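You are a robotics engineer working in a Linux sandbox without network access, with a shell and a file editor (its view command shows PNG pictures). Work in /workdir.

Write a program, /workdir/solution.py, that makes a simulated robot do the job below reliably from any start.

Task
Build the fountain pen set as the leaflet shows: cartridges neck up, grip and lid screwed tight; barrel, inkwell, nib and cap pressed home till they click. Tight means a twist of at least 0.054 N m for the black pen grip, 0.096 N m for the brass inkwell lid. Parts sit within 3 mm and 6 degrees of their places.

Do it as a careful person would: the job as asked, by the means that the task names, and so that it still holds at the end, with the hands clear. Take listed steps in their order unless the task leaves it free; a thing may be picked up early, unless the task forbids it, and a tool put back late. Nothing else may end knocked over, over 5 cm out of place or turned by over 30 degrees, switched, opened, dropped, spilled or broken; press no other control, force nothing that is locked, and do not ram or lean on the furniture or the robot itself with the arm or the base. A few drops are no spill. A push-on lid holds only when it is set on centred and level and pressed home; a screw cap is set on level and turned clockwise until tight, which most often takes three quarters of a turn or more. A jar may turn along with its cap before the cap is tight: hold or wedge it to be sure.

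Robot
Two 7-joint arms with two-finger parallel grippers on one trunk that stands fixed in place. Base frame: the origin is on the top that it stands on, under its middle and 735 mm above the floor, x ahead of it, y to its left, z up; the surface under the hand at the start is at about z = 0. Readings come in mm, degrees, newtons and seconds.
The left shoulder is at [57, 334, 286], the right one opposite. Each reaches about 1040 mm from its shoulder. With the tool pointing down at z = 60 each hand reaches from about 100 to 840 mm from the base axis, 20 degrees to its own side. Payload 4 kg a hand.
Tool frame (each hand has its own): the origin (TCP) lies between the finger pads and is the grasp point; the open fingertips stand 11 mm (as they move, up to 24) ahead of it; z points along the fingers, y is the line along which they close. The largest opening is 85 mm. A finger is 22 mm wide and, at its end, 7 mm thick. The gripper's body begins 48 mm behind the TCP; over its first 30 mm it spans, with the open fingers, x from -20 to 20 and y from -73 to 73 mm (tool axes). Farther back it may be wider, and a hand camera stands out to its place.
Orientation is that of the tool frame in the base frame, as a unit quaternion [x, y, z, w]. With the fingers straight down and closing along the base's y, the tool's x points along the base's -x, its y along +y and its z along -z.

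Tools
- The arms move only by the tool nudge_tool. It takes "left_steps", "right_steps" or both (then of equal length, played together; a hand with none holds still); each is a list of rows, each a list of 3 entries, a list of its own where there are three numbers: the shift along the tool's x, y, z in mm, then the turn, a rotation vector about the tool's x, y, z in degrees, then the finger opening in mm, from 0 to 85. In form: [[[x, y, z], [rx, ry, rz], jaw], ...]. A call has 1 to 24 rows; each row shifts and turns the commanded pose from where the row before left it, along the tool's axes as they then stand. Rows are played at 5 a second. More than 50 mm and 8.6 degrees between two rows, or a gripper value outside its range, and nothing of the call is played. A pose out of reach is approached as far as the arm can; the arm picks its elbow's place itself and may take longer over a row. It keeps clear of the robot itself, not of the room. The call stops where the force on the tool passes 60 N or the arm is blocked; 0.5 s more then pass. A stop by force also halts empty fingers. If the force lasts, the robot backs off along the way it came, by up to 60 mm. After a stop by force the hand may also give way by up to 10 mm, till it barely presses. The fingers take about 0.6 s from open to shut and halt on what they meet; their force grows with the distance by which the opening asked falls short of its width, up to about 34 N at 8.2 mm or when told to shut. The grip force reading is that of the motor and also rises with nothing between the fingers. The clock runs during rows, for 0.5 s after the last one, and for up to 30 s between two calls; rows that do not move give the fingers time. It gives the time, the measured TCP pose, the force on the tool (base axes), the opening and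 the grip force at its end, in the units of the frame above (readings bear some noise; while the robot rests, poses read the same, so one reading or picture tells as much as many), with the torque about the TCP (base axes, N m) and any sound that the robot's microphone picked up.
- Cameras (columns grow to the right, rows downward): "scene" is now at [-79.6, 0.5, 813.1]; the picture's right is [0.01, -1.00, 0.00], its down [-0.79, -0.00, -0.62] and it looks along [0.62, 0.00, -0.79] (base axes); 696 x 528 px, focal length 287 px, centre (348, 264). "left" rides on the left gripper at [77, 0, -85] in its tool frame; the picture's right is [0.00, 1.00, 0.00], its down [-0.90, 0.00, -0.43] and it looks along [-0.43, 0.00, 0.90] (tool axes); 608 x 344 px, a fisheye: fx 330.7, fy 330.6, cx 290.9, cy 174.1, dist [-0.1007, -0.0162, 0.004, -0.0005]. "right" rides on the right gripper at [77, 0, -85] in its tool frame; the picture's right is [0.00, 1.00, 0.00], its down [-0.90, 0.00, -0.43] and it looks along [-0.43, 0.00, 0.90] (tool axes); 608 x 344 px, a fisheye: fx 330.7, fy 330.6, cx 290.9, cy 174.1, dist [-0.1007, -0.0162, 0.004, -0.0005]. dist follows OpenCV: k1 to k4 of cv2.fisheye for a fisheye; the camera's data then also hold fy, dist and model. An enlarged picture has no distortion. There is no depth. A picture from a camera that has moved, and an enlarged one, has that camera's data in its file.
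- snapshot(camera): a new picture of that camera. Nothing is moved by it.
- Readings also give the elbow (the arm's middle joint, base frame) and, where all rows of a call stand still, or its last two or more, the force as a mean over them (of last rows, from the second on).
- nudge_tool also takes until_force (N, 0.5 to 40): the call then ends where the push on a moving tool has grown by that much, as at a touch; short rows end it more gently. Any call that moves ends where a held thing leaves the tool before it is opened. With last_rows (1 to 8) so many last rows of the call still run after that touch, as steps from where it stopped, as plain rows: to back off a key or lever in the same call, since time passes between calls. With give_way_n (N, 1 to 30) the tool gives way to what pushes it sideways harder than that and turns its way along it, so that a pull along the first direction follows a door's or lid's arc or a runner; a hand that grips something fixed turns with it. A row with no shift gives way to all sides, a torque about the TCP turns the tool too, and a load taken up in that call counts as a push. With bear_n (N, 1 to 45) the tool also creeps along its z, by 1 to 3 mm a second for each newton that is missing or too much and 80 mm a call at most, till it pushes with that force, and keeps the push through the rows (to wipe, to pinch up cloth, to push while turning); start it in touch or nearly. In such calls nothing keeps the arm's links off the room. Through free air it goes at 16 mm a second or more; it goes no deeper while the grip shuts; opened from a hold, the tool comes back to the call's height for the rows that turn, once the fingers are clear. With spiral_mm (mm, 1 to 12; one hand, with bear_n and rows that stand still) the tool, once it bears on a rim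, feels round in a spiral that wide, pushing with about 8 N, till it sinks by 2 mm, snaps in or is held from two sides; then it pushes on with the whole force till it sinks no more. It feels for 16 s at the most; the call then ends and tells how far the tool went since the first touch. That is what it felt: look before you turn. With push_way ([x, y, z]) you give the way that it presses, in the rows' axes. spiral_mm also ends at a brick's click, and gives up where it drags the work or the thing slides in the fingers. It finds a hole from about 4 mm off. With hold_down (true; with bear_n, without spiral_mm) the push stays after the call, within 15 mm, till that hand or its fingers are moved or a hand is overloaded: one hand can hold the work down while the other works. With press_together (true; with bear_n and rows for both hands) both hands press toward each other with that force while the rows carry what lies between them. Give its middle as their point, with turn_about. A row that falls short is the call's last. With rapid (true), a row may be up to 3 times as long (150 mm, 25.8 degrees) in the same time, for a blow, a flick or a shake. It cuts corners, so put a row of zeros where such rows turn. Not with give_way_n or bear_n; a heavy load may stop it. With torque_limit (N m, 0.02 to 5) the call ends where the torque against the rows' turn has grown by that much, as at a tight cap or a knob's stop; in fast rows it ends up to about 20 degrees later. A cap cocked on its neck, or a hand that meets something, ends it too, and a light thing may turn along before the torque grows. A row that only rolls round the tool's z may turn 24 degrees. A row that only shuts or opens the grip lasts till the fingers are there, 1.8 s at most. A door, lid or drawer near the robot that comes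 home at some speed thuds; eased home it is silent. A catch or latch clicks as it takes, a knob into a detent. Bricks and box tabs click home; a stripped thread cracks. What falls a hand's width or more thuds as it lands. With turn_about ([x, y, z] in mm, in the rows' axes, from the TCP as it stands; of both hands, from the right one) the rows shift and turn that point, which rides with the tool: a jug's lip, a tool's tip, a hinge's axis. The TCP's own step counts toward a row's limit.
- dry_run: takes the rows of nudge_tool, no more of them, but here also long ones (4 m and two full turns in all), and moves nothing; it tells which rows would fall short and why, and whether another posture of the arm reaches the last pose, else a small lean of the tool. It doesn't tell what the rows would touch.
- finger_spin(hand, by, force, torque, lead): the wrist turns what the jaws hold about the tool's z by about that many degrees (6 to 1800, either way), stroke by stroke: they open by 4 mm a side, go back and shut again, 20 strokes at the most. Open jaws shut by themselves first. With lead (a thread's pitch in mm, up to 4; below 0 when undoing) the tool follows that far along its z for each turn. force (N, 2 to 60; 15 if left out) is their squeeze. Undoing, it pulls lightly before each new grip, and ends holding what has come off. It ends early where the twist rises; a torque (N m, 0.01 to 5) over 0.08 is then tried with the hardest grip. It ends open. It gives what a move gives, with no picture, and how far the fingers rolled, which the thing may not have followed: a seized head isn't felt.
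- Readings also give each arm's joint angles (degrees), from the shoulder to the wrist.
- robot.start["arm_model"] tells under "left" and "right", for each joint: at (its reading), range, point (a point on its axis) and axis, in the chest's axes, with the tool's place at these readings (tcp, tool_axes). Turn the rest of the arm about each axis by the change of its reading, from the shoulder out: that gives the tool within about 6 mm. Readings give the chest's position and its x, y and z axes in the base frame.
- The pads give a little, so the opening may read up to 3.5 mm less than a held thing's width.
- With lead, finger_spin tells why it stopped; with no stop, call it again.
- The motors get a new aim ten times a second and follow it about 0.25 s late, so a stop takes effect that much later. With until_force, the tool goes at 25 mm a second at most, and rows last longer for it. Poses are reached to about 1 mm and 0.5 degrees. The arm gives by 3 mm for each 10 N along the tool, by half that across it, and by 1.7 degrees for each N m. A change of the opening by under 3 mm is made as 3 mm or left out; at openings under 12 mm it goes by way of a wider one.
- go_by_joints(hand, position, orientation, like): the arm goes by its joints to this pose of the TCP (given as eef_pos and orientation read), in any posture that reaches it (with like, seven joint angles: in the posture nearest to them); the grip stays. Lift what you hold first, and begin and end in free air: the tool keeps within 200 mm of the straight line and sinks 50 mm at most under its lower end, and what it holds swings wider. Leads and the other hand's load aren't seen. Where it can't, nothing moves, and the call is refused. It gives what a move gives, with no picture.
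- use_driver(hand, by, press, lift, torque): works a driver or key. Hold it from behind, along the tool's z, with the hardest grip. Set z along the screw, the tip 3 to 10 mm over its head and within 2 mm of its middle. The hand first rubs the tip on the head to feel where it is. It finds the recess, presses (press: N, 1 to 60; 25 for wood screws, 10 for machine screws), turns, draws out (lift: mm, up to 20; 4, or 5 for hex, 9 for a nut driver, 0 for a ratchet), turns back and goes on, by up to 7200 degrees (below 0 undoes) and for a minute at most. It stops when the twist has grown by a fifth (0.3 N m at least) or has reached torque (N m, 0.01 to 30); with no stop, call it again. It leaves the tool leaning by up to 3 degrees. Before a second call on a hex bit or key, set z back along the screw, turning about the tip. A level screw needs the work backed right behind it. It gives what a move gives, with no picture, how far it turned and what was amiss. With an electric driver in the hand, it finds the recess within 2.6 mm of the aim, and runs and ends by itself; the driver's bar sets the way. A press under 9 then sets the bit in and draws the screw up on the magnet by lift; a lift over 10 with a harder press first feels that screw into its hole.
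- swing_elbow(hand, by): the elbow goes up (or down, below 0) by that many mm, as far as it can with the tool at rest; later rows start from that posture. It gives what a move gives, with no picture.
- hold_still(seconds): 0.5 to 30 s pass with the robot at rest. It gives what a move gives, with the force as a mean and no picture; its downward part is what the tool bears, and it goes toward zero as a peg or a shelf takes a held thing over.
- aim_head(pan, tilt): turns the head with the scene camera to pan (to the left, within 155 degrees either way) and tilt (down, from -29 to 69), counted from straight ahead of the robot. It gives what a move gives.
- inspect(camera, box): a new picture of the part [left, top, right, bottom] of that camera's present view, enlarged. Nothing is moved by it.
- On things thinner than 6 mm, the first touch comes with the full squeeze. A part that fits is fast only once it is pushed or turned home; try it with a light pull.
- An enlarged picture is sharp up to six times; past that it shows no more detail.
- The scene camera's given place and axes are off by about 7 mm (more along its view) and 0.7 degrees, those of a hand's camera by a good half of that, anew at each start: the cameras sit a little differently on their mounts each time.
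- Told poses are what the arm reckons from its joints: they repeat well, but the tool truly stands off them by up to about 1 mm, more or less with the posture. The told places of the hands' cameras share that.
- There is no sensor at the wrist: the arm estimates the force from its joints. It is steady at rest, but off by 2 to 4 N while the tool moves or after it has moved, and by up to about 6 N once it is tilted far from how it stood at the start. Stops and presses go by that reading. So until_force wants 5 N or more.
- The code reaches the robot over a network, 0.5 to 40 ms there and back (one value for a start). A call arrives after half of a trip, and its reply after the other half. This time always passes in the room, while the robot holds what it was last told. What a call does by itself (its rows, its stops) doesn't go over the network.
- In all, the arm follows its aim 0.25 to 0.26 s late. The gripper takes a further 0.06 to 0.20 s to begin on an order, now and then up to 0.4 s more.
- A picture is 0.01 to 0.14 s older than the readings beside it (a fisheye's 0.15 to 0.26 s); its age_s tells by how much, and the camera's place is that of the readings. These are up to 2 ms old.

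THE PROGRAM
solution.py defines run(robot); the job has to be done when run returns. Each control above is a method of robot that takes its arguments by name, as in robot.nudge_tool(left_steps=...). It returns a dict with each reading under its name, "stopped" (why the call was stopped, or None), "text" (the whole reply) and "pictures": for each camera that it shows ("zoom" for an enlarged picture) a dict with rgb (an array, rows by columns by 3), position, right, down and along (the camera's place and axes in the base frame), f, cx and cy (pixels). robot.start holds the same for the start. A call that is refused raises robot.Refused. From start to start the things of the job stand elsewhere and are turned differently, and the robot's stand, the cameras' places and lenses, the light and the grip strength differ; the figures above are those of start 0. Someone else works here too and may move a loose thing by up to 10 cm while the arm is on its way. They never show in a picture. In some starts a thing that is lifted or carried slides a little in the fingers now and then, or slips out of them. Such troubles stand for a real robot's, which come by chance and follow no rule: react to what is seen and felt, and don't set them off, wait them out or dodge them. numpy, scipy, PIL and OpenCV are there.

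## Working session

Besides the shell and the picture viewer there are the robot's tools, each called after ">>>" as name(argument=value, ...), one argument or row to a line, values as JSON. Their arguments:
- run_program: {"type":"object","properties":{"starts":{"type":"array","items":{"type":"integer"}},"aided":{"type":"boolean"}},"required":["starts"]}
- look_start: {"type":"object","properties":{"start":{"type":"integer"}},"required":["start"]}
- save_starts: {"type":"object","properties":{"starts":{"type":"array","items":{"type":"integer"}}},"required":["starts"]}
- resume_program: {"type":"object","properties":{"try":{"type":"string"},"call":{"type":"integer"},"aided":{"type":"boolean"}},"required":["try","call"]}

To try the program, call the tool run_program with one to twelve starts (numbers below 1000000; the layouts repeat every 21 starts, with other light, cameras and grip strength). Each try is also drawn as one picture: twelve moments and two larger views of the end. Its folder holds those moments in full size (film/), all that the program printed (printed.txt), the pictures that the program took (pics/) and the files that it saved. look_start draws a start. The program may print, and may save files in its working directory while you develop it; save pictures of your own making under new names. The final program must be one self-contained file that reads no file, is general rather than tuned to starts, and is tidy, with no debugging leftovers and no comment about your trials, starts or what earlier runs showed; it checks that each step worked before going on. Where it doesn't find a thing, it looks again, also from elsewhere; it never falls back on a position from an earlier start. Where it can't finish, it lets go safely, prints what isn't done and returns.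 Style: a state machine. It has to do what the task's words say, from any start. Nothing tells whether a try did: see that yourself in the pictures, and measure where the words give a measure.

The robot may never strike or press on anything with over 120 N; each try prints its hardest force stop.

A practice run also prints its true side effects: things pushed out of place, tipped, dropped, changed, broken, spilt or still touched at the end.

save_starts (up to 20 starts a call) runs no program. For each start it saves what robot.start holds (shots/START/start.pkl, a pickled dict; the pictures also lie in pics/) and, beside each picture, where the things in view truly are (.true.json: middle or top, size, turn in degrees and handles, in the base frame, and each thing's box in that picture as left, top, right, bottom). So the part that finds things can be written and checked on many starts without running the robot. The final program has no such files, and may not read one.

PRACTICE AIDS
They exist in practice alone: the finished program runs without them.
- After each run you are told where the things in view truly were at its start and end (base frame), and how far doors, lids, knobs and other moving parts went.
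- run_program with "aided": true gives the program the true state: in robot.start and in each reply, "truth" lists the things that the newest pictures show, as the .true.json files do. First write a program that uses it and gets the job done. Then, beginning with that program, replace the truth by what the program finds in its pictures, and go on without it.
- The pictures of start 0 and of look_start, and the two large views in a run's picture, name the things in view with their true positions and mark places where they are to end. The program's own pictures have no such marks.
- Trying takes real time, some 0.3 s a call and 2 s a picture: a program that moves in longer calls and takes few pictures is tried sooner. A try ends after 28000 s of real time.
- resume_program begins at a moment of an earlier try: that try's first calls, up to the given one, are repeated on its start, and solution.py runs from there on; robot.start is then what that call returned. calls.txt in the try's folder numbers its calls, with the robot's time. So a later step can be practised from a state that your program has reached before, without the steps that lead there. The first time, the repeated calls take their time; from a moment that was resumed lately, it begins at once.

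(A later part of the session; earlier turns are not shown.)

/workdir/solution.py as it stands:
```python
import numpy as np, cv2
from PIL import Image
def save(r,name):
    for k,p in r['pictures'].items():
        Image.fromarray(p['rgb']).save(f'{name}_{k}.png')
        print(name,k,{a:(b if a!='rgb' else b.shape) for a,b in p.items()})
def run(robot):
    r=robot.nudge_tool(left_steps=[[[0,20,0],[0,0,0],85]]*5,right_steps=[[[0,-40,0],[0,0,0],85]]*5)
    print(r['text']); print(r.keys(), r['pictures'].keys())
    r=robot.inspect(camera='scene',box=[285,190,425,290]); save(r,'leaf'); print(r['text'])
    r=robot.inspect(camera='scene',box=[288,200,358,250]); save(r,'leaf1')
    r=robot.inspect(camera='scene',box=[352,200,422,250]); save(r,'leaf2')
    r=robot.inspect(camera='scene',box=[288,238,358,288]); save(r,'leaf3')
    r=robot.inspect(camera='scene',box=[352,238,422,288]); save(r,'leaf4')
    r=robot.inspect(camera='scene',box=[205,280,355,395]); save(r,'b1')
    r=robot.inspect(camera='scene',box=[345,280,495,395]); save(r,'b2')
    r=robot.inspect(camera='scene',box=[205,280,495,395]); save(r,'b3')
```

>>> run_program(
  starts=[0],
  aided=true,
)

```text
start 0: the program ran to its end; ended at 4 s after 9 calls; force stops 0; side effects: none; picture: runs/002_start0/film.png
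truly, at the start (base frame, mm): green marble stand middle [243.0, 188.0, 33.0], turned -93.0 degrees; ink cartridge middle [223.0, -162.0, 46.0], turned -91.0 degrees; ink cartridge middle [222.0, -207.0, 46.0], turned -91.0 degrees; ink cartridge middle [221.0, -252.0, 46.0], turned -91.0 degrees; six-sided pen barrel middle [368.0, 62.0, 44.0], turned -91.0 degrees; black pen grip middle [407.0, -123.0, 16.0], turned -137.0 degrees; gold pen nib middle [371.0, 172.0, 30.0], turned -91.0 degrees; peach pen cap middle [280.0, 328.0, 17.0], turned -146.0 degrees; blue inkwell middle [275.0, -131.0, 29.0], turned 139.0 degrees; brass inkwell lid middle [368.0, -333.0, 16.0], turned -166.0 degrees; pen set leaflet middle [578.0, -19.0, 133.0], turned -90.0 degrees; cream craft board middle [297.0, -6.0, 12.0], turned -91.0 degrees
truly, at the end (base frame, mm): green marble stand middle [243.0, 188.0, 33.0], turned -93.0 degrees; ink cartridge middle [223.0, -162.0, 46.0], turned -91.0 degrees; ink cartridge middle [222.0, -207.0, 46.0], turned -91.0 degrees; ink cartridge middle [221.0, -252.0, 46.0], turned -91.0 degrees; six-sided pen barrel middle [368.0, 62.0, 44.0], turned -91.0 degrees; black pen grip middle [407.0, -123.0, 16.0], turned -137.0 degrees; gold pen nib middle [371.0, 172.0, 30.0], turned -91.0 degrees; peach pen cap middle [280.0, 328.0, 17.0], turned -146.0 degrees; blue inkwell middle [275.0, -131.0, 29.0], turned 139.0 degrees; brass inkwell lid middle [368.0, -333.0, 16.0], turned -166.0 degrees; orange t-shirt middle [211.0, 587.0, 38.0], its own corners (two of the hem, then the upper outer ends) [[138.0, 587.0, 1.0], [210.0, 601.0, 1.0], [264.0, 494.0, 1.0], [162.0, 672.0, 1.0]], the middle of its top edge [290.0, 578.0, 7.0], 19% lying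 open; pen set leaflet middle [578.0, -19.0, 133.0], turned -90.0 degrees
', 'right_joint angles', 'right_elbow', "left joints allow a turn about the tool's z of", "right joints allow a turn about the tool's z of", 'chest position', 'chest axes', 'head pan, tilt', 'truth', 'pictures']) dict_keys([])
leaf zoom {'position': array([-7.960e+01,  5.000e-01,  8.131e+02]), 'right': array([ 0.0063, -1.    ,  0.    ]), 'down': array([-0.7855, -0.0049, -0.6188]), 'along': array([ 0.6188,  0.0039, -0.7855]), 'f': 1425.2, 'cx': 313.2, 'cy': 383.3, 'age_s': 0.031, 'rgb': (528, 696, 3)}
4.97 times; it has an f, cx and cy of its own
leaf1 zoom {'position': array([-7.960e+01,  5.000e-01,  8.131e+02]), 'right': array([ 0.0063, -1.    ,  0.    ]), 'down': array([-0.7855, -0.0049, -0.6188]), 'along': array([ 0.6188,  0.0039, -0.7855]), 'f': 2850.4, 'cx': 596.6, 'cy': 651.8, 'age_s': 0.032, 'rgb': (528, 696, 3)}
leaf2 zoom {'position': array([-7.960e+01,  5.000e-01,  8.131e+02]), 'right': array([ 0.0063, -1.    ,  0.    ]), 'down': array([-0.7855, -0.0049, -0.6188]), 'along': array([ 0.6188,  0.0039, -0.7855]), 'f': 2850.4, 'cx': -39.8, 'cy': 651.8, 'age_s': 0.019, 'rgb': (528, 696, 3)}
leaf3 zoom {'position': array([-7.960e+01,  5.000e-01,  8.131e+02]), 'right': array([ 0.0063, -1.    ,  0.    ]), 'down': array([-0.7855, -0.0049, -0.6188]), 'along': array([ 0.6188,  0.0039, -0.7855]), 'f': 2850.4, 'cx': 596.6, 'cy': 273.9, 'age_s': 0.017, 'rgb': (528, 696, 3)}
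leaf4 zoom {'position': array([-7.960e+01,  5.000e-01,  8.131e+02]), 'right': array([ 0.0063, -1.    ,  0.    ]), 'down': array([-0.7855, -0.0049, -0.6188]), 'along': array([ 0.6188,  0.0039, -0.7855]), 'f': 2850.4, 'cx': -39.8, 'cy': 273.9, 'age_s': 0.037, 'rgb': (528, 696, 3)}
b1 zoom {'position': array([-7.960e+01,  5.000e-01,  8.131e+02]), 'right': array([ 0.0063, -1.    ,  0.    ]), 'down': array([-0.7855, -0.0049, -0.6188]), 'along': array([ 0.6188,  0.0039, -0.7855]), 'f': 1316.2, 'cx': 660.2, 'cy': -73.5, 'age_s': 0.025, 'rgb': (528, 696, 3)}
b2 zoom {'position': array([-7.960e+01,  5.000e-01,  8.131e+02]), 'right': array([ 0.0063, -1.    ,  0.    ]), 'down': array([-0.7855, -0.0049, -0.6188]), 'along': array([ 0.6188,  0.0039, -0.7855]), 'f': 1316.2, 'cx': 17.4, 'cy': -73.5, 'age_s': 0.045, 'rgb': (528, 696, 3)}
b3 zoom {'position': array([-7.960e+01,  5.000e-01,  8.131e+02]), 'right': array([ 0.0063, -1.    ,  0.    ]), 'down': array([-0.7855, -0.0049, -0.6188]), 'along': array([ 0.6188,  0.0039, -0.7855]), 'f': 688.0, 'cx': 343.2, 'cy': 87.6, 'age_s': 0.043, 'rgb': (528, 696, 3)}
```

```bash
cd /workdir; ls -R runs | head -60; cat runs/002_start0/printed.txt | head -40; cat runs/002_start0/calls.txt
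```

```text
runs:
002_start0

runs/002_start0:
b1_zoom.png
b2_zoom.png
b3_zoom.png
calls.txt
film
film.png
leaf1_zoom.png
leaf2_zoom.png
leaf3_zoom.png
leaf4_zoom.png
leaf_zoom.png
pics
printed.txt
solution.py

runs/002_start0/film:
00_0s.png
01_0s.png
02_0s.png
03_0s.png
04_0s.png
05_0s.png
06_4s.png
07_4s.png
08_4s.png
09_4s.png
10_4s.png
11_4s.png

runs/002_start0/pics:
000_left.json
000_left.png
000_right.json
000_right.png
000_scene.json
000_scene.png
002_zoom.json
002_zoom.png
003_zoom.json
003_zoom.png
004_zoom.json
004_zoom.png
005_zoom.json
005_zoom.png
006_zoom.json
006_zoom.png
007_zoom.json
007_zoom.png
008_zoom.json
008_zoom.png
009_zoom.json
009_zoom.png
time_s: 2.3
left_eef_pos: [464.6, 382.0, 265.3]
left_orientation: [0.0, 1.0, -0.001, 0.001]
left_force: [-0.2, -0.9, 1.7]
left_torque: [0.25, 0.03, -0.06]
left_gripper_width: 85.1
left_grasp_force: 0.0
left_joint angles: [-53.5, 34.0, -74.2, 94.2, 33.4, 77.6, 154.3]
left_elbow: [188.9, 521.1, 638.0]
right_eef_pos: [433.8, -350.9, 273.8]
right_orientation: [0.0, 1.0, 0.001, 0.0]
right_force: [0.5, -0.1, 0.6]
right_torque: [0.03, 0.13, -0.04]
right_gripper_width: 85.1
right_grasp_force: 0.0
right_joint angles: [-31.5, 14.2, -34.9, 99.4, 8.5, 69.1, 174.3]
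right_elbow: [142.0, -388.1, 695.1]
left joints allow a turn about the tool's z of: [50.0, -360.0]
right joints allow a turn about the tool's z of: [360.0, 0.0]
chest position: [-0.0, 0.0, 285.8]
chest axes: [[1.0, 0.0, 0.0], [0.0, 1.0, 0.0], [0.0, 0.0, 1.0]]
head pan, tilt: [0.4, 51.8]
dict_keys(['stopped', 'text', 'time_s', 'left_eef_pos', 'left_orientation', 'left_force', 'left_torque', 'left_gripper_width', 'left_grasp_force', 'left_joint angles', 'left_elbow', 'right_eef_pos', 'right_orientation', 'right_force', 'right_torque', 'right_gripper_width', 'right_grasp_force', 'right_joint angles', 'right_elbow', "left joints allow a turn about the tool's z of", "right joints allow a turn about the tool's z of", 'chest position', 'chest axes', 'head pan, tilt', 'truth', 'pictures']) dict_keys([])
leaf zoom {'position': array([-7.960e+01,  5.000e-01,  8.131e+02]), 'right': array([ 0.0063, -1.    ,  0.    ]), 'down': array([-0.7855, -0.0049, -0.6188]), 'along': array([ 0.6188,  0.0039, -0.7855]), 'f': 1425.2, 'cx': 313.2, 'cy': 383.3, 'age_s': 0.031, 'rgb': (528, 696, 3)}
4.97 times; it has an f, cx and cy of its own
leaf1 zoom {'position': array([-7.960e+01,  5.000e-01,  8.131e+02]), 'right': array([ 0.0063, -1.    ,  0.    ]), 'down': array([-0.7855, -0.0049, -0.6188]), 'along': array([ 0.6188,  0.0039, -0.7855]), 'f': 2850.4, 'cx': 596.6, 'cy': 651.8, 'age_s': 0.032, 'rgb': (528, 696, 3)}
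leaf2 zoom {'position': array([-7.960e+01,  5.000e-01,  8.131e+02]), 'right': array([ 0.0063, -1.    ,  0.    ]), 'down': array([-0.7855, -0.0049, -0.6188]), 'along': array([ 0.6188,  0.0039, -0.7855]), 'f': 2850.4, 'cx': -39.8, 'cy': 651.8, 'age_s': 0.019, 'rgb': (528, 696, 3)}
leaf3 zoom {'position': array([-7.960e+01,  5.000e-01,  8.131e+02]), 'right': array([ 0.0063, -1.    ,  0.    ]), 'down': array([-0.7855, -0.0049, -0.6188]), 'along': array([ 0.6188,  0.0039, -0.7855]), 'f': 2850.4, 'cx': 596.6, 'cy': 273.9, 'age_s': 0.017, 'rgb': (528, 696, 3)}
leaf4 zoom {'position': array([-7.960e+01,  5.000e-01,  8.131e+02]), 'right': array([ 0.0063, -1.    ,  0.    ]), 'down': array([-0.7855, -0.0049, -0.6188]), 'along': array([ 0.6188,  0.0039, -0.7855]), 'f': 2850.4, 'cx': -39.8, 'cy': 273.9, 'age_s': 0.037, 'rgb': (528, 696, 3)}
b1 zoom {'position': array([-7.960e+01,  5.000e-01,  8.131e+02]), 'right': array([ 0.0063, -1.    ,  0.    ]), 'down': array([-0.7855, -0.0049, -0.6188]), 'along': array([ 0.6188,  0.0039, -0.7855]), 'f': 1316.2, 'cx': 660.2, 'cy': -73.5, 'age_s': 0.025, 'rgb': (528, 696, 3)}
b2 zoom {'position': array([-7.960e+01,  5.000e-01,  8.131e+02]), 'right': array([ 0.0063, -1.    ,  0.    ]), 'down': array([-0.7855, -0.0049, -0.6188]), 'along': array([ 0.6188,  0.0039, -0.7855]), 'f': 1316.2, 'cx': 17.4, 'cy': -73.5, 'age_s': 0.045, 'rgb': (528, 696, 3)}
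b3 zoom {'position': array([-7.960e+01,  5.000e-01,  8.131e+02]), 'right': array([ 0.0063, -1.    ,  0.    ]), 'down': array([-0.7855, -0.0049, -0.6188]), 'along': array([ 0.6188,  0.0039, -0.7855]), 'f': 688.0, 'cx': 343.2, 'cy': 87.6, 'age_s': 0.043, 'rgb': (528, 696, 3)}
1 2.3 s nudge_tool
2 2.3 s inspect
3 2.5 s inspect
4 2.7 s inspect
5 3.0 s inspect
6 3.2 s inspect
7 3.4 s inspect
8 3.6 s inspect
9 3.8 s inspect
```

View /workdir/runs/002_start0/leaf_zoom.png

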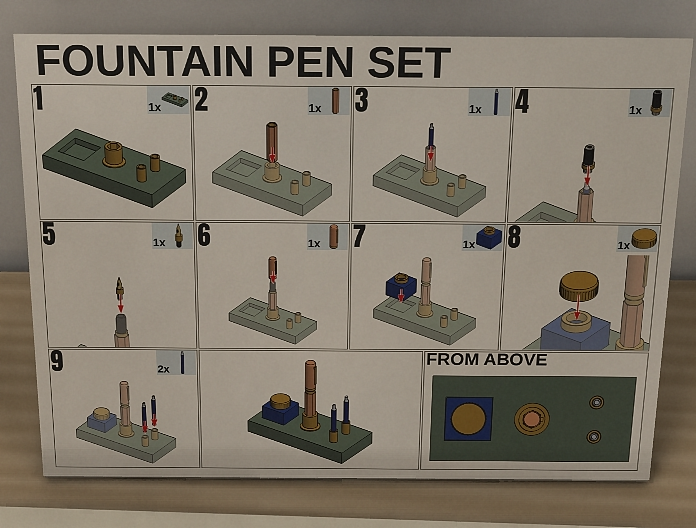

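```bash
cd /workdir/runs/002_start0; python3 -c "
from PIL import Image
im=Image.new('RGB',(1392,1056))
for i in range(4): im.paste(Image.open(f'leaf{i+1}_zoom.png'),((i%2)*696,(i//2)*528))
im.save('/tmp/a.png')
im=Image.new('RGB',(1392,528))
for i in range(2): im.paste(Image.open(f'b{i+1}_zoom.png'),((i%2)*696,(i//2)*528))
im.save('/tmp/b.png')
"
```

```text
(no output)
```

View /tmp/a.png

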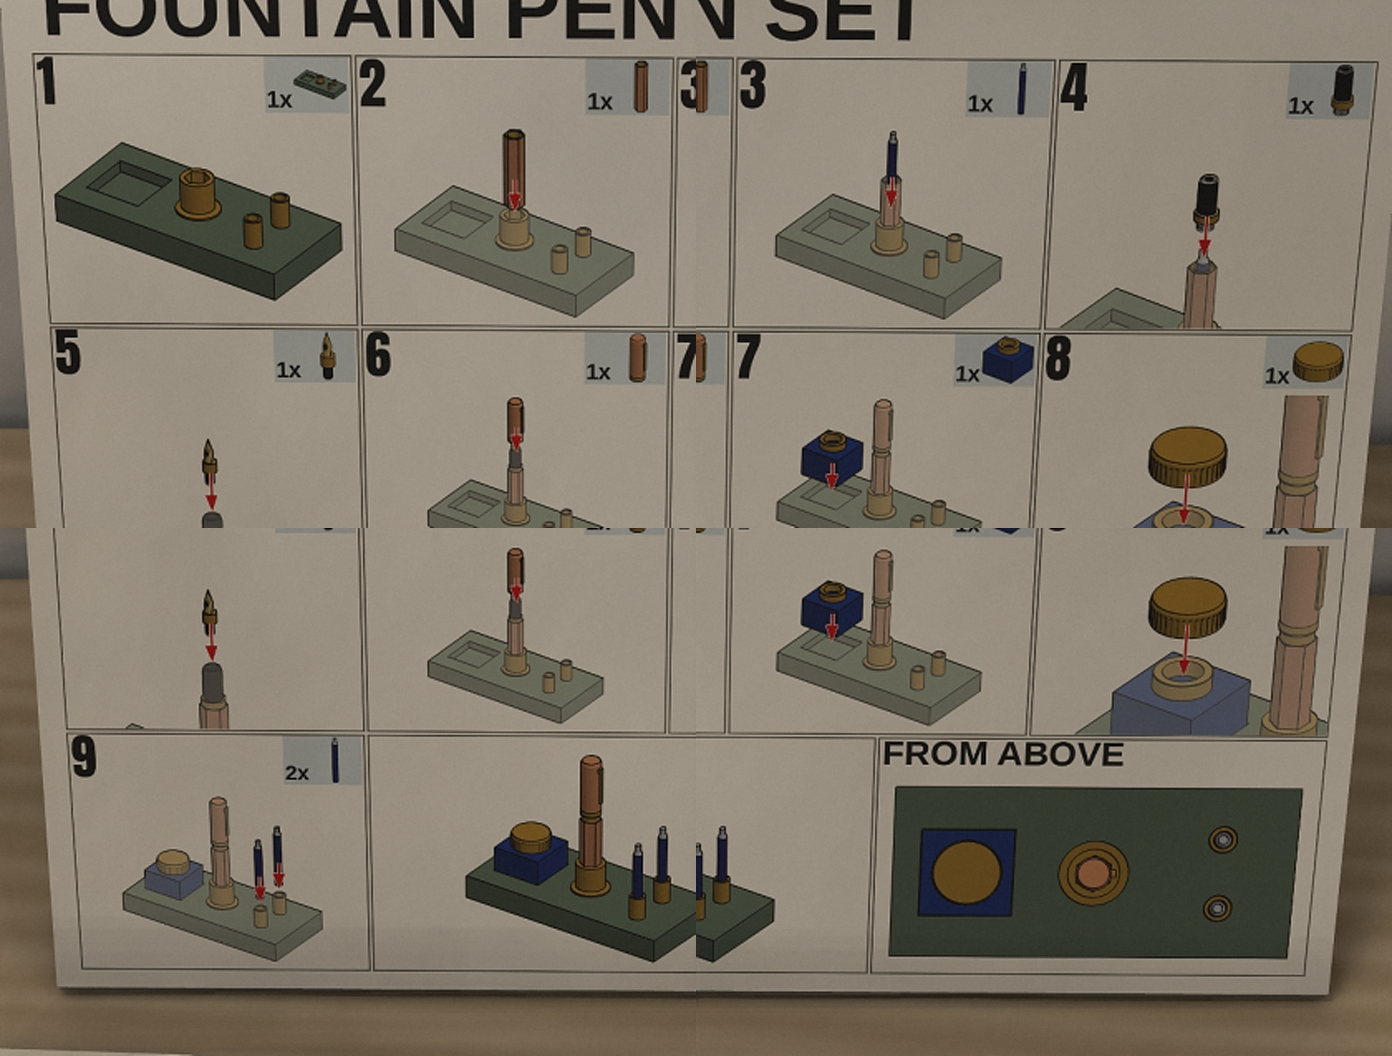

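View /tmp/b.png

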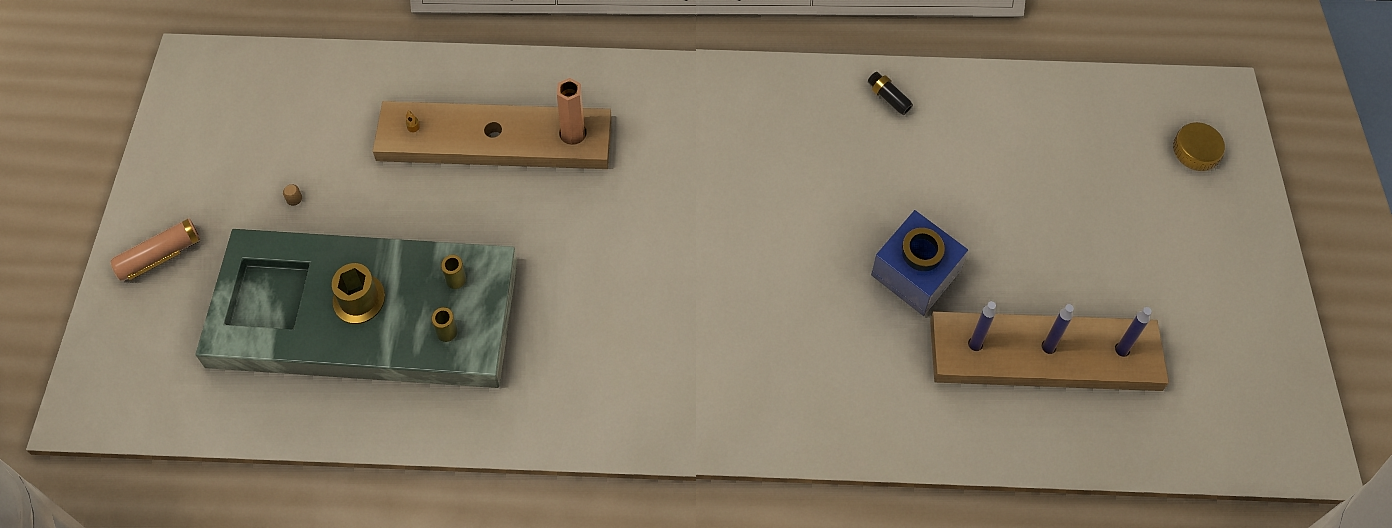

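View /workdir/runs/002_start0/film.png

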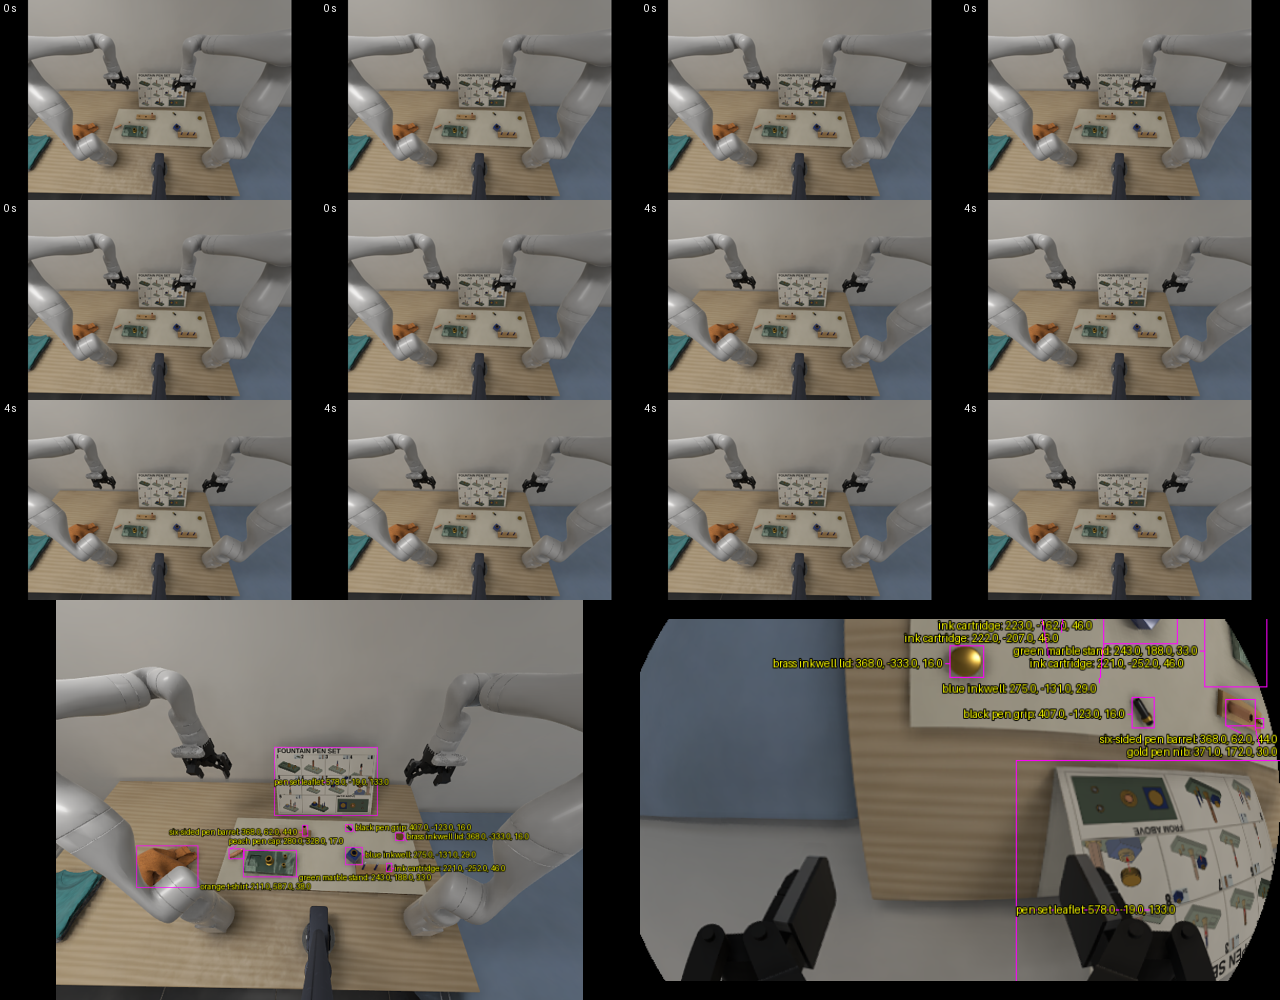

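```bash
cd /workdir; python3 -c "
import json,pickle
for s in range(20):
    seen={}
    for c in ['scene','left','right']:
        t=json.load(open(f'shots/{s}/pics/000_{c}.true.json'))['things']
        for o in t:
            if 'yaw' in o: seen[o['name'].split()[-1]]=(int(o['centre'][0]),int(o['centre'][1]),int(o['centre'][2]),int(o['yaw']),o['tilt'])
    d=pickle.load(open(f'shots/{s}/start.pkl','rb'))
    print(s,' '.join(f'{k}:{seen[k][0]},{seen[k][1]},{seen[k][3]}' + (f'(z{seen[k][2]},t{seen[k][4]})' if k in ('grip','cap','lid') else '') for k in ['board','stand','grip','cap','inkwell','lid','leaflet'] if k in seen))
    print('    ',d['left_eef_pos'],d['right_eef_pos'],d['head pan, tilt'],d['chest position'],d['pictures']['scene']['position'],d['pictures']['scene']['f'],d['pictures']['left']['f'], d['left_joint angles'], d['right_joint angles'])
"
python3 -c "
from PIL import Image
im=Image.new('RGB',(4*400,5*230))
for s in range(20):
    im.paste(Image.open(f'/workdir/shots/{s}/pics/000_scene.png').crop((148,190,548,420)),((s%4)*400,(s//4)*230))
im.save('/tmp/a.png')
"
```

```text
0 board:297,-6,-91 stand:243,188,-93 grip:407,-123,-137(z16,t94) cap:280,328,-146(z17,t90) inkwell:275,-131,139 lid:368,-333,-166(z16,t0) leaflet:578,-19,-90
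     [465.1, 281.4, 265.1] [433.7, -151.7, 274.2] [0.4, 51.8] [-0.0, 0.0, 285.8] [-7.960e+01  5.000e-01  8.131e+02] 286.7 330.7 [-38.8, 32.6, -72.0, 94.3, 31.8, 76.7, 141.7] [-2.9, 20.7, -39.1, 92.4, 13.5, 71.7, 141.3]
1 board:305,-50,-90 stand:237,92,-77 grip:270,-139,109(z16,t94) cap:265,259,-131(z17,t90) inkwell:430,-54,37 lid:354,-349,99(z16,t0) leaflet:572,-50,-90
     [485.5, 243.7, 336.2] [439.7, -134.1, 294.8] [-8.5, 62.5] [0.0, -0.1, 285.8] [-93.3  -9.9 799.3] 297.9 330.7 [-21.0, 23.8, -49.6, 79.6, 17.9, 84.7, 152.2] [-0.2, 21.7, -39.3, 87.2, 14.0, 76.2, 139.5]
2 board:271,-31,-90 stand:242,232,-96 grip:391,5,-149(z16,t94) cap:414,194,-34(z17,t90) inkwell:261,-142,71 lid:346,-349,83(z16,t0) leaflet:571,6,-90
     [498.3, 380.7, 288.4] [445.2, -111.0, 311.3] [-10.9, 68.8] [0.1, 0.0, 285.9] [-102.2  -11.1  792.4] 269.3 330.7 [36.0, 29.4, 68.1, 88.1, -27.5, 81.1, -146.2] [6.2, 22.4, -34.6, 81.9, 12.6, 79.6, 138.9]
3 board:305,50,-90 stand:237,236,101 grip:359,26,-125(z16,t94) cap:327,339,-44(z17,t90) inkwell:373,-170,-152 lid:259,21,-164(z16,t0) leaflet:573,41,-91
     [408.2, 359.0, 305.8] [373.9, -46.3, 286.8] [17.7, 59.0] [-0.1, 0.1, 285.7] [-91.4  21.9 803.6] 344.5 330.7 [115.8, -45.4, 71.6, 101.5, 42.6, 94.4, 133.3] [35.3, 17.2, -9.2, 90.1, 3.1, 72.8, 135.0]
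4 board:305,50,-90 stand:239,84,6 grip:445,-19,175(z16,t94) cap:240,176,-135(z17,t90) inkwell:287,203,-179 lid:406,-250,57(z16,t0) leaflet:572,33,-90
     [406.3, 361.2, 318.5] [375.4, -30.5, 282.2] [-17.6, 68.8] [-0.0, -0.0, 285.8] [-103.9  -17.8  792.3] 283.6 330.7 [116.2, -46.4, 69.0, 99.8, 43.1, 97.9, 132.0] [41.1, 18.7, -3.2, 88.4, 1.1, 72.9, 135.6]
5 board:355,-100,-90 stand:290,103,-49 grip:463,41,45(z16,t94) cap:452,157,114(z17,t90) inkwell:475,-150,-79 lid:439,-359,98(z16,t0) leaflet:626,-140,-89
     [445.8, 113.9, 318.7] [475.7, -262.2, 345.6] [-9.2, 61.2] [-0.2, -0.0, 285.8] [-91.7 -11.  800.8] 295.4 330.7 [1.4, 23.6, -42.2, 81.0, 15.8, 81.4, 136.5] [-35.1, 33.7, -79.1, 80.2, 33.0, 92.2, 139.6]
6 board:305,50,-90 stand:240,88,69 grip:305,225,-36(z16,t94) cap:438,296,55(z17,t90) inkwell:399,52,116 lid:415,-185,-63(z16,t0) leaflet:572,50,-90
     [451.1, 302.4, 275.7] [365.3, -89.2, 347.3] [-6.4, 68.8] [-0.1, 0.0, 285.7] [-101.4   -6.5  792.4] 342.7 330.7 [-46.1, 36.7, -83.4, 95.5, 36.8, 81.5, 138.0] [22.1, 11.8, -20.1, 86.6, 4.1, 82.4, 137.7]
7 board:301,12,-89 stand:245,120,-89 grip:362,46,24(z16,t94) cap:296,316,10(z17,t90) inkwell:430,-51,21 lid:272,-255,159(z16,t0) leaflet:576,-14,-90
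     [399.6, 227.6, 283.8] [451.8, -85.6, 294.0] [3.7, 61.5] [0.1, -0.0, 285.8] [-91.3   4.5 800.5] 286.4 330.7 [-16.9, 11.3, -39.8, 101.3, 7.6, 70.0, 155.0] [13.8, 24.2, -27.6, 81.1, 11.3, 77.3, 138.3]
8 board:334,-44,-94 stand:288,180,-89 grip:320,-196,7(z16,t94) cap:406,211,134(z17,t90) inkwell:458,-80,28 lid:354,-359,-44(z16,t0) leaflet:630,-72,-89
     [422.7, 181.0, 302.0] [504.1, -204.6, 262.8] [-15.6, 61.5] [0.1, -0.1, 285.7] [-93.8 -18.5 800.5] 361.9 330.7 [-3.5, 15.1, -33.2, 92.6, 8.5, 74.9, 149.0] [-15.3, 31.3, -50.6, 84.7, 24.6, 75.5, 142.7]
9 board:355,0,-90 stand:300,108,-90 grip:421,35,-6(z16,t94) cap:454,290,64(z17,t90) inkwell:416,-190,12 lid:294,-290,103(z16,t0) leaflet:621,24,-90
     [431.4, 159.0, 257.5] [441.3, -127.9, 286.1] [-1.7, 59.9] [-0.0, 0.1, 285.8] [-89.1  -2.1 802.4] 346.7 330.7 [-0.1, 19.8, -33.3, 95.6, 11.6, 68.1, 143.9] [2.3, 22.2, -36.8, 87.5, 13.6, 74.9, 139.2]
10 board:305,-50,-90 stand:323,279,167 grip:443,-122,-78(z16,t94) cap:360,173,-52(z17,t90) inkwell:395,-234,98 lid:236,-354,165(z16,t0) leaflet:575,-45,-88
     [404.0, 219.3, 289.9] [438.0, -140.4, 284.3] [2.0, 64.2] [-0.0, 0.0, 285.9] [-94.8   2.3 797.4] 310.9 330.7 [-9.0, 11.0, -31.9, 99.4, 6.2, 71.3, 155.6] [-1.1, 21.4, -39.1, 89.6, 13.9, 73.8, 140.0]
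11 board:355,-100,-90 stand:310,187,-165 grip:338,-215,-132(z16,t94) cap:496,151,-160(z17,t90) inkwell:415,-169,128 lid:487,-326,-28(z16,t0) leaflet:622,-100,-90
     [440.4, 134.2, 282.7] [431.6, -158.7, 307.8] [-0.6, 60.1] [-0.1, 0.0, 285.8] [-8.950e+01 -8.000e-01  8.021e+02] 308.5 330.7 [1.3, 21.7, -36.8, 88.8, 13.3, 73.9, 140.0] [-7.0, 19.4, -43.9, 88.7, 13.7, 77.4, 141.8]
12 board:298,-41,-90 stand:243,209,-96 grip:436,-195,-37(z16,t94) cap:333,202,109(z17,t90) inkwell:303,-172,-65 lid:237,-350,117(z16,t0) leaflet:566,-47,-90
     [499.5, 214.5, 280.1] [435.7, -146.8, 315.4] [-1.7, 68.8] [-0.1, -0.1, 285.9] [-101.2   -1.8  792.3] 301.0 330.7 [-16.3, 28.9, -49.4, 83.8, 22.1, 77.3, 145.6] [-3.8, 20.1, -42.0, 85.9, 13.5, 79.2, 141.0]
13 board:293,-27,-91 stand:243,7,-116 grip:377,-176,1(z16,t94) cap:393,286,5(z17,t90) inkwell:285,-205,19 lid:392,-344,-7(z16,t0) leaflet:569,-4,-91
     [447.5, 107.9, 320.7] [488.5, -238.1, 296.7] [-2.3, 59.4] [0.1, 0.0, 285.8] [-88.6  -2.9 803. ] 266.3 330.7 [11.9, 21.2, -26.5, 80.1, 9.6, 80.9, 141.6] [-26.8, 31.2, -64.0, 84.5, 28.1, 81.6, 142.0]
14 board:352,-76,-90 stand:421,252,124 grip:343,105,-20(z16,t94) cap:296,227,3(z17,t90) inkwell:338,-178,-11 lid:298,-366,-1(z16,t0) leaflet:628,-89,-90
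     [423.2, 178.7, 333.3] [438.6, -139.8, 256.1] [-9.6, 50.5] [-0.3, -0.1, 285.9] [-79.4 -13.7 815.1] 328.8 330.7 [1.7, 13.4, -26.6, 87.9, 6.0, 80.2, 151.4] [0.5, 22.5, -36.8, 93.0, 14.2, 69.2, 139.7]
15 board:355,0,-90 stand:309,86,-135 grip:442,7,111(z16,t94) cap:426,312,89(z17,t90) inkwell:432,-98,47 lid:365,-280,2(z16,t0) leaflet:627,-30,-89
     [400.5, 226.0, 313.7] [363.1, -97.9, 352.7] [-6.3, 59.2] [0.1, -0.1, 285.7] [-88.7  -7.9 803.2] 352.6 330.7 [-40.8, 31.0, -89.6, 96.2, 31.2, 84.5, 127.9] [21.6, 10.6, -19.3, 87.0, 3.5, 83.0, 139.0]
16 board:301,49,-90 stand:249,107,104 grip:438,120,17(z16,t94) cap:285,287,123(z17,t90) inkwell:387,54,-94 lid:385,-256,134(z16,t0) leaflet:572,22,-90
     [448.2, 307.6, 326.3] [368.7, -74.5, 337.5] [-0.6, 62.9] [0.0, -0.1, 286.0] [-9.310e+01 -6.000e-01  7.988e+02] 295.0 330.7 [-47.5, 29.6, -80.0, 89.0, 29.1, 85.8, 146.6] [26.7, 13.3, -16.5, 86.2, 3.7, 81.0, 136.6]
17 board:305,-50,-90 stand:247,150,156 grip:408,-192,149(z16,t94) cap:397,240,24(z17,t90) inkwell:428,-76,-168 lid:329,-367,-117(z16,t0) leaflet:576,-16,-91
     [424.9, 175.4, 309.8] [439.3, -134.9, 343.9] [-10.2, 68.8] [-0.2, -0.0, 285.8] [-102.1  -10.4  792.4] 293.0 330.7 [-9.0, 17.0, -42.3, 90.6, 11.7, 76.9, 145.3] [4.1, 18.8, -32.8, 80.2, 10.1, 84.0, 143.4]
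18 board:305,50,-90 stand:241,91,143 grip:409,128,-22(z16,t94) cap:415,310,-76(z17,t90) inkwell:421,-19,145 lid:299,-193,-117(z16,t0) leaflet:576,25,-91
     [398.8, 228.3, 352.5] [448.1, -103.3, 309.9] [19.5, 65.8] [-0.1, 0.1, 285.8] [-100.6   21.1  795.5] 358.4 330.7 [-22.5, 9.4, -46.0, 90.8, 6.8, 82.7, 156.0] [9.3, 22.8, -31.5, 80.9, 11.9, 79.7, 139.0]
19 board:303,30,-91 stand:244,186,-81 grip:341,210,-117(z16,t94) cap:285,369,148(z17,t90) inkwell:398,-150,130 lid:405,-225,17(z16,t0) leaflet:577,-42,-91
     [460.6, 288.1, 255.3] [442.6, -125.2, 338.8] [7.6, 65.5] [-0.0, 0.2, 285.6] [-97.1   8.5 795.9] 317.9 330.7 [134.4, -51.7, 80.5, 99.4, 50.8, 91.6, 122.4] [6.7, 19.7, -31.1, 79.6, 10.1, 83.5, 142.5]
```

View /tmp/a.png

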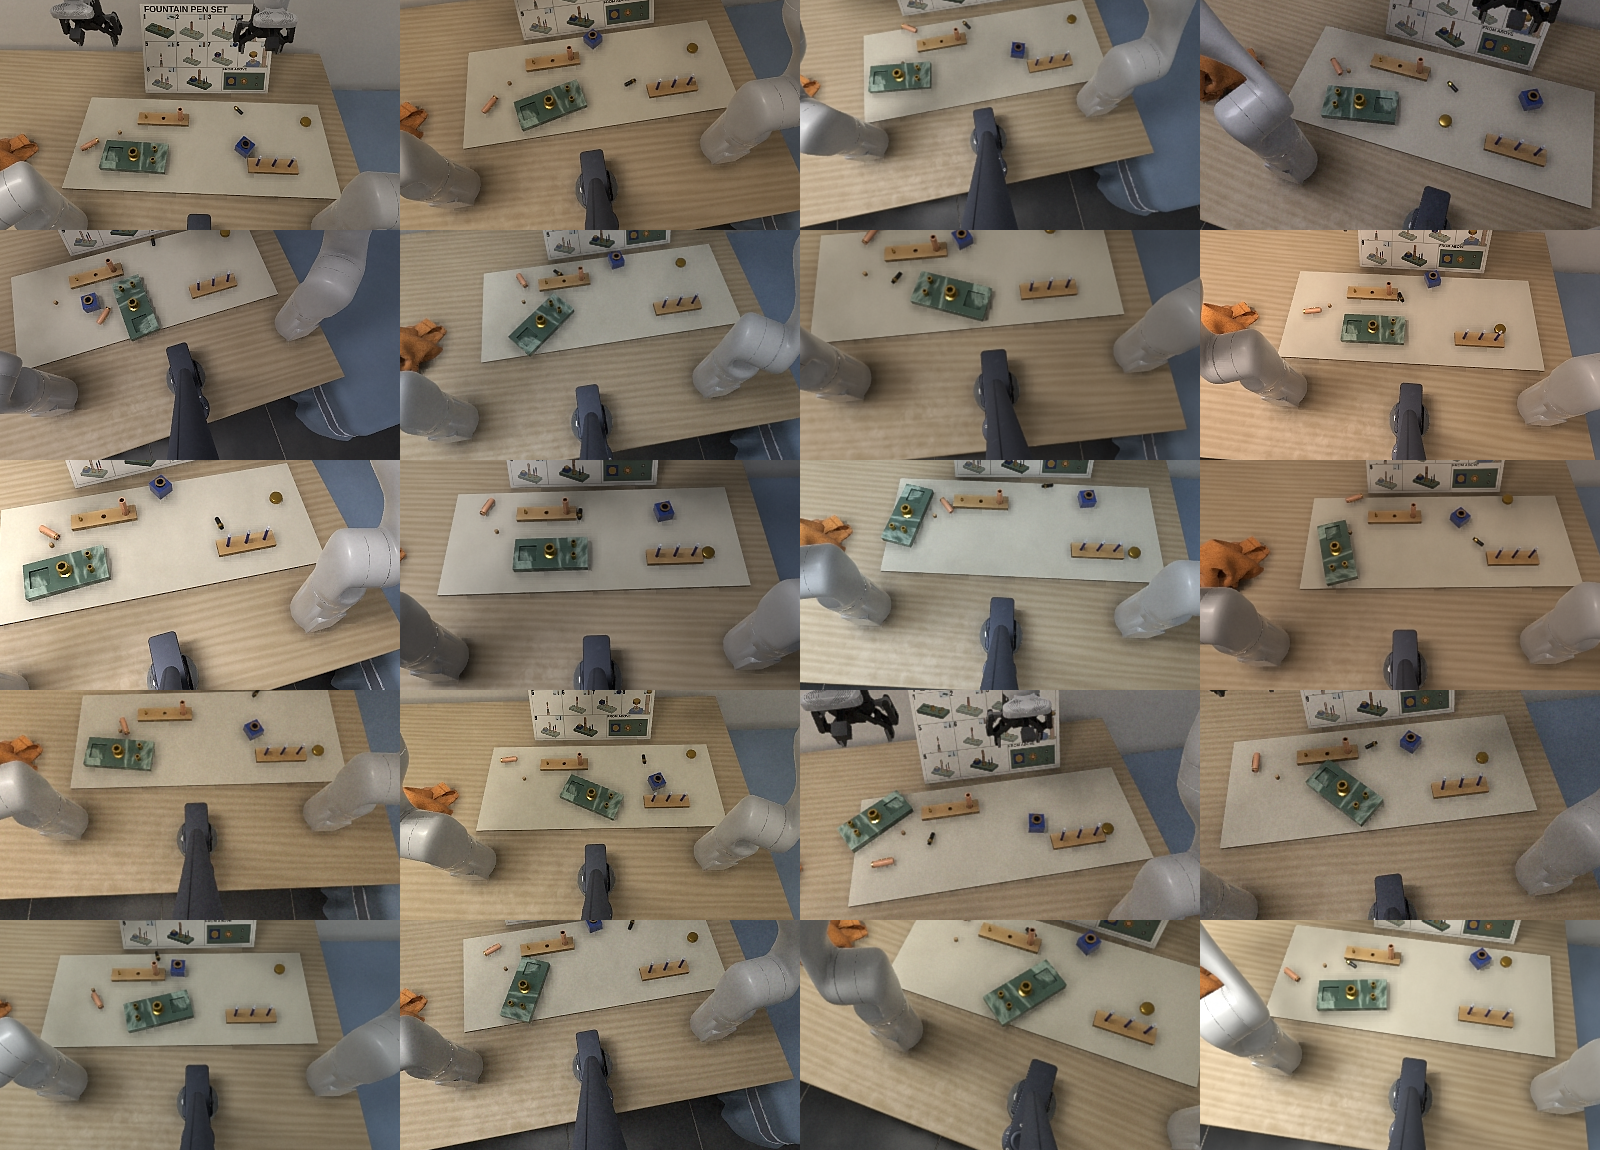

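```bash
cd /workdir; mkdir -p dev; cat > dev/base.py <<'EOF'
import numpy as np, cv2, pickle, json, time
from scipy.spatial.transform import Rotation as Rot
from PIL import Image
np.set_printoptions(precision=2,suppress=True,linewidth=200)
def down(yaw,tilt=0.0):
    return (Rot.from_euler('z',yaw,degrees=True)*Rot.from_quat([0,1,0,0])*Rot.from_euler('y',tilt,degrees=True)).as_matrix()
class D:
    def __init__(s,robot):
        s.r=robot; s.last=robot.start; s.jaw={h:85 for h in('left','right')}; s.n=0; s.truth={}
        s.up(robot.start)
    def up(s,r):
        if 'left_eef_pos' in r: s.last=r
        if r.get('truth'):
            t=r['truth']
            t=t['things'] if isinstance(t,dict) else t
            s.tl=t
            for o in t: s.truth[o['name'].split()[-1]]=o
        return r
    def pose(s,h):
        return np.array(s.last[h+'_eef_pos']),Rot.from_quat(s.last[h+'_orientation']).as_matrix()
    def rows(s,h,p,R,jaw,step=45,ang=8):
        p0,R0=s.pose(h)
        rv=Rot.from_matrix(R0.T@R).as_rotvec()
        n=int(max(1,np.ceil(np.linalg.norm(p-p0)/step),np.ceil(np.degrees(np.linalg.norm(rv))/ang)))
        out=[]
        for i in range(n):
            Ri=R0@Rot.from_rotvec(rv*i/n).as_matrix()
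            out.append([(Ri.T@(p-p0)/n).tolist(),np.degrees(rv/n).tolist(),jaw])
        return out
    def nudge(s,h,rows,**k):
        for i in range(0,len(rows),24):
            r=s.up(s.r.nudge_tool(**{h+'_steps':rows[i:i+24]},**k))
            if r['stopped']: print('STOP',r['stopped']); break
        return r
    def go(s,h,p=None,R=None,jaw=None,step=45,ang=8,**k):
        p0,R0=s.pose(h)
        p=p0 if p is None else np.array(p,float); R=R0 if R is None else R
        if jaw is not None: s.jaw[h]=jaw
        r=s.nudge(h,s.rows(h,p,R,s.jaw[h],step,ang),**k)
        p1,R1=s.pose(h)
        print(f"{r['time_s']:.1f} go {h} {p} err {p1-p} {np.degrees(Rot.from_matrix(R1@R.T).as_rotvec())} F {r[h+'_force']} T {r[h+'_torque']} w {r[h+'_gripper_width']} g {r[h+'_grasp_force']} q {r[h+'_joint angles']}", s.extra(r))
        return r
    def extra(s,r):
        keep=[l for l in r['text'].split('\n') if not l.startswith(('time_s','left_','right_','chest','head','left joints','right joints','truth'))]
        return ' | '.join(keep)
    def fine(s,h,p,R,jaw=None):
        s.go(h,p,R,jaw)
        for i in range(3):
            p1,R1=s.pose(h)
            if np.linalg.norm(p1-p)<0.25 and np.degrees(Rot.from_matrix(R1@R.T).magnitude())<0.2: break
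            s.go(h,p,R)
    def grip(s,h,jaw):
        s.jaw[h]=jaw
        r=s.nudge(h,[[[0,0,0],[0,0,0],jaw]]*3)
        print('grip',h,jaw,r[h+'_gripper_width'],r[h+'_grasp_force'],r[h+'_force'],r[h+'_eef_pos'],s.extra(r))
        return r
    def keep(s,pic,name,cam):
        d=dict(pic); d['reading']={k:v for k,v in s.last.items() if k not in('pictures','text')}; d['cam']=cam; d['truth']=getattr(s,'tl',None)
        pickle.dump(d,open(name+'.pkl','wb')); Image.fromarray(pic['rgb']).save(name+'.png'); return pic
    def snap(s,cam,name):
        r=s.up(s.r.snapshot(camera=cam)); return s.keep(r['pictures'][cam],name,cam)
    def zoom(s,cam,box,name):
        r=s.up(s.r.inspect(camera=cam,box=[int(b) for b in box])); return s.keep(r['pictures']['zoom'],name,cam)
    def handpix(s,h,P):
        p,R=s.pose(h); q=R.T@(np.array(P,float)-p)-[77,0,-85]
        c=np.array([[0,1,0],[-.903,0,-.43],[-.43,0,.903]])@q
        r=np.hypot(c[0],c[1]); t=np.arctan2(r,c[2]); td=t*(1-.1007*t**2-.0162*t**4+.004*t**6-.0005*t**8)
        return np.array([290.9,174.1])+330.7*td*c[:2]/max(r,1e-9), np.linalg.norm(q)
    def zoomat(s,h,P,half,name):
        u,d=s.handpix(h,P); hh=half/d*330.7; hw=hh*608/344
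        return s.zoom(h,[max(0,u[0]-hw),max(0,u[1]-hh),min(608,u[0]+hw),min(344,u[1]+hh)],name)
    def zoomscene(s,P,half,name):
        c=s.sc; q=np.array(P,float)-c['position']; z=q@c['along']
        u=np.array([c['cx']+c['f']*(q@c['right'])/z,c['cy']+c['f']*(q@c['down'])/z]); hh=half/z*c['f']; hw=hh*696/528
        return s.zoom('scene',[u[0]-hw,u[1]-hh,u[0]+hw,u[1]+hh],name)
EOF
cat > dev/mk.sh <<'EOF'
#!/bin/bash
cat /workdir/dev/base.py "$@" > /workdir/solution.py
EOF
chmod +x dev/mk.sh
cat > dev/e1.py <<'EOF'
def run(robot):
    d=D(robot); d.sc=robot.start['pictures']['scene']
    print(robot.start['truth'])
    d.go('right',[400,-380,280],down(0))
    h='left'
    S=np.array([243,188,30.])
    d.fine(h,[270,188,150],down(0)); d.snap(h,'s0'); d.zoomat(h,S,55,'s1')
    d.zoomscene([270,188,220],150,'hand1')
    d.fine(h,[270,188,110],down(0),jaw=20); d.snap(h,'s2'); d.zoomat(h,[243,188,55],22,'s3')
    d.zoomat(h,[240,128,45],30,'s4'); d.zoomat(h,[246,248,30],32,'s5')
    for dx in [0.2,0.2,0.5,-0.2,-0.2,-0.5,1,-1]:
        r=d.nudge(h,[[[dx,0,0],[0,0,0],20]]); print(dx,r['left_eef_pos'],r['left_orientation'])
    d.grip(h,0); d.snap(h,'s6'); d.zoom(h,[190,230,390,344],'s7')
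    d.go(h,[390,117,140],down(0),jaw=50); d.zoomat(h,[369.5,117,30],55,'r0')
    d.go(h,[368,62,125],down(0)); d.zoomat(h,[368,62,55],35,'r1')
    d.go(h,[371,172,125],down(0)); d.go(h,[371,172,80],down(0));d.zoomat(h,[371,172,35],20,'r2')
    d.go(h,[371,172,125],down(0));d.go(h,[290,310,125],down(0));d.go(h,[290,310,80],down(0));d.zoomat(h,[280,328,17],25,'c0');d.zoomat(h,[317,254,17],20,'c1')
    d.go(h,[290,310,250],down(0))
    h='right'
    d.go(h,[407,-123,200],down(0),jaw=50); d.go(h,[420,-123,70],down(0)); d.zoomat(h,[407,-123,16],20,'g0')
    d.go(h,[420,-123,140],down(0)); d.go(h,[275,-131,120],down(0)); d.zoomat(h,[275,-131,35],36,'i0')
    d.go(h,[222,-207,130],down(0)); d.zoomat(h,[222,-207,50],45,'k0');d.zoomat(h,[222,-207,75],15,'k1')
    d.go(h,[368,-333,130],down(0));d.go(h,[368,-333,70],down(0)); d.zoomat(h,[368,-333,17],22,'l0')
    d.zoomscene([368,-333,150],150,'hand2')
    d.go(h,[368,-333,250],down(0))
EOF
dev/mk.sh dev/e1.py
cat > dev/mont.py <<'EOF'
import sys
from PIL import Image
cols=int(sys.argv[1]); ims=[Image.open(f).convert('RGB') for f in sys.argv[2:]]
w=max(i.width for i in ims); h=max(i.height for i in ims)
m=Image.new('RGB',(w*cols,h*((len(ims)+cols-1)//cols)))
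for k,i in enumerate(ims): m.paste(i,((k%cols)*w,(k//cols)*h))
if m.width>1900: m=m.resize((1900,int(m.height*1900/m.width)),Image.LANCZOS)
m.save('/tmp/a.png')
EOF
```

```text
(no output)
```

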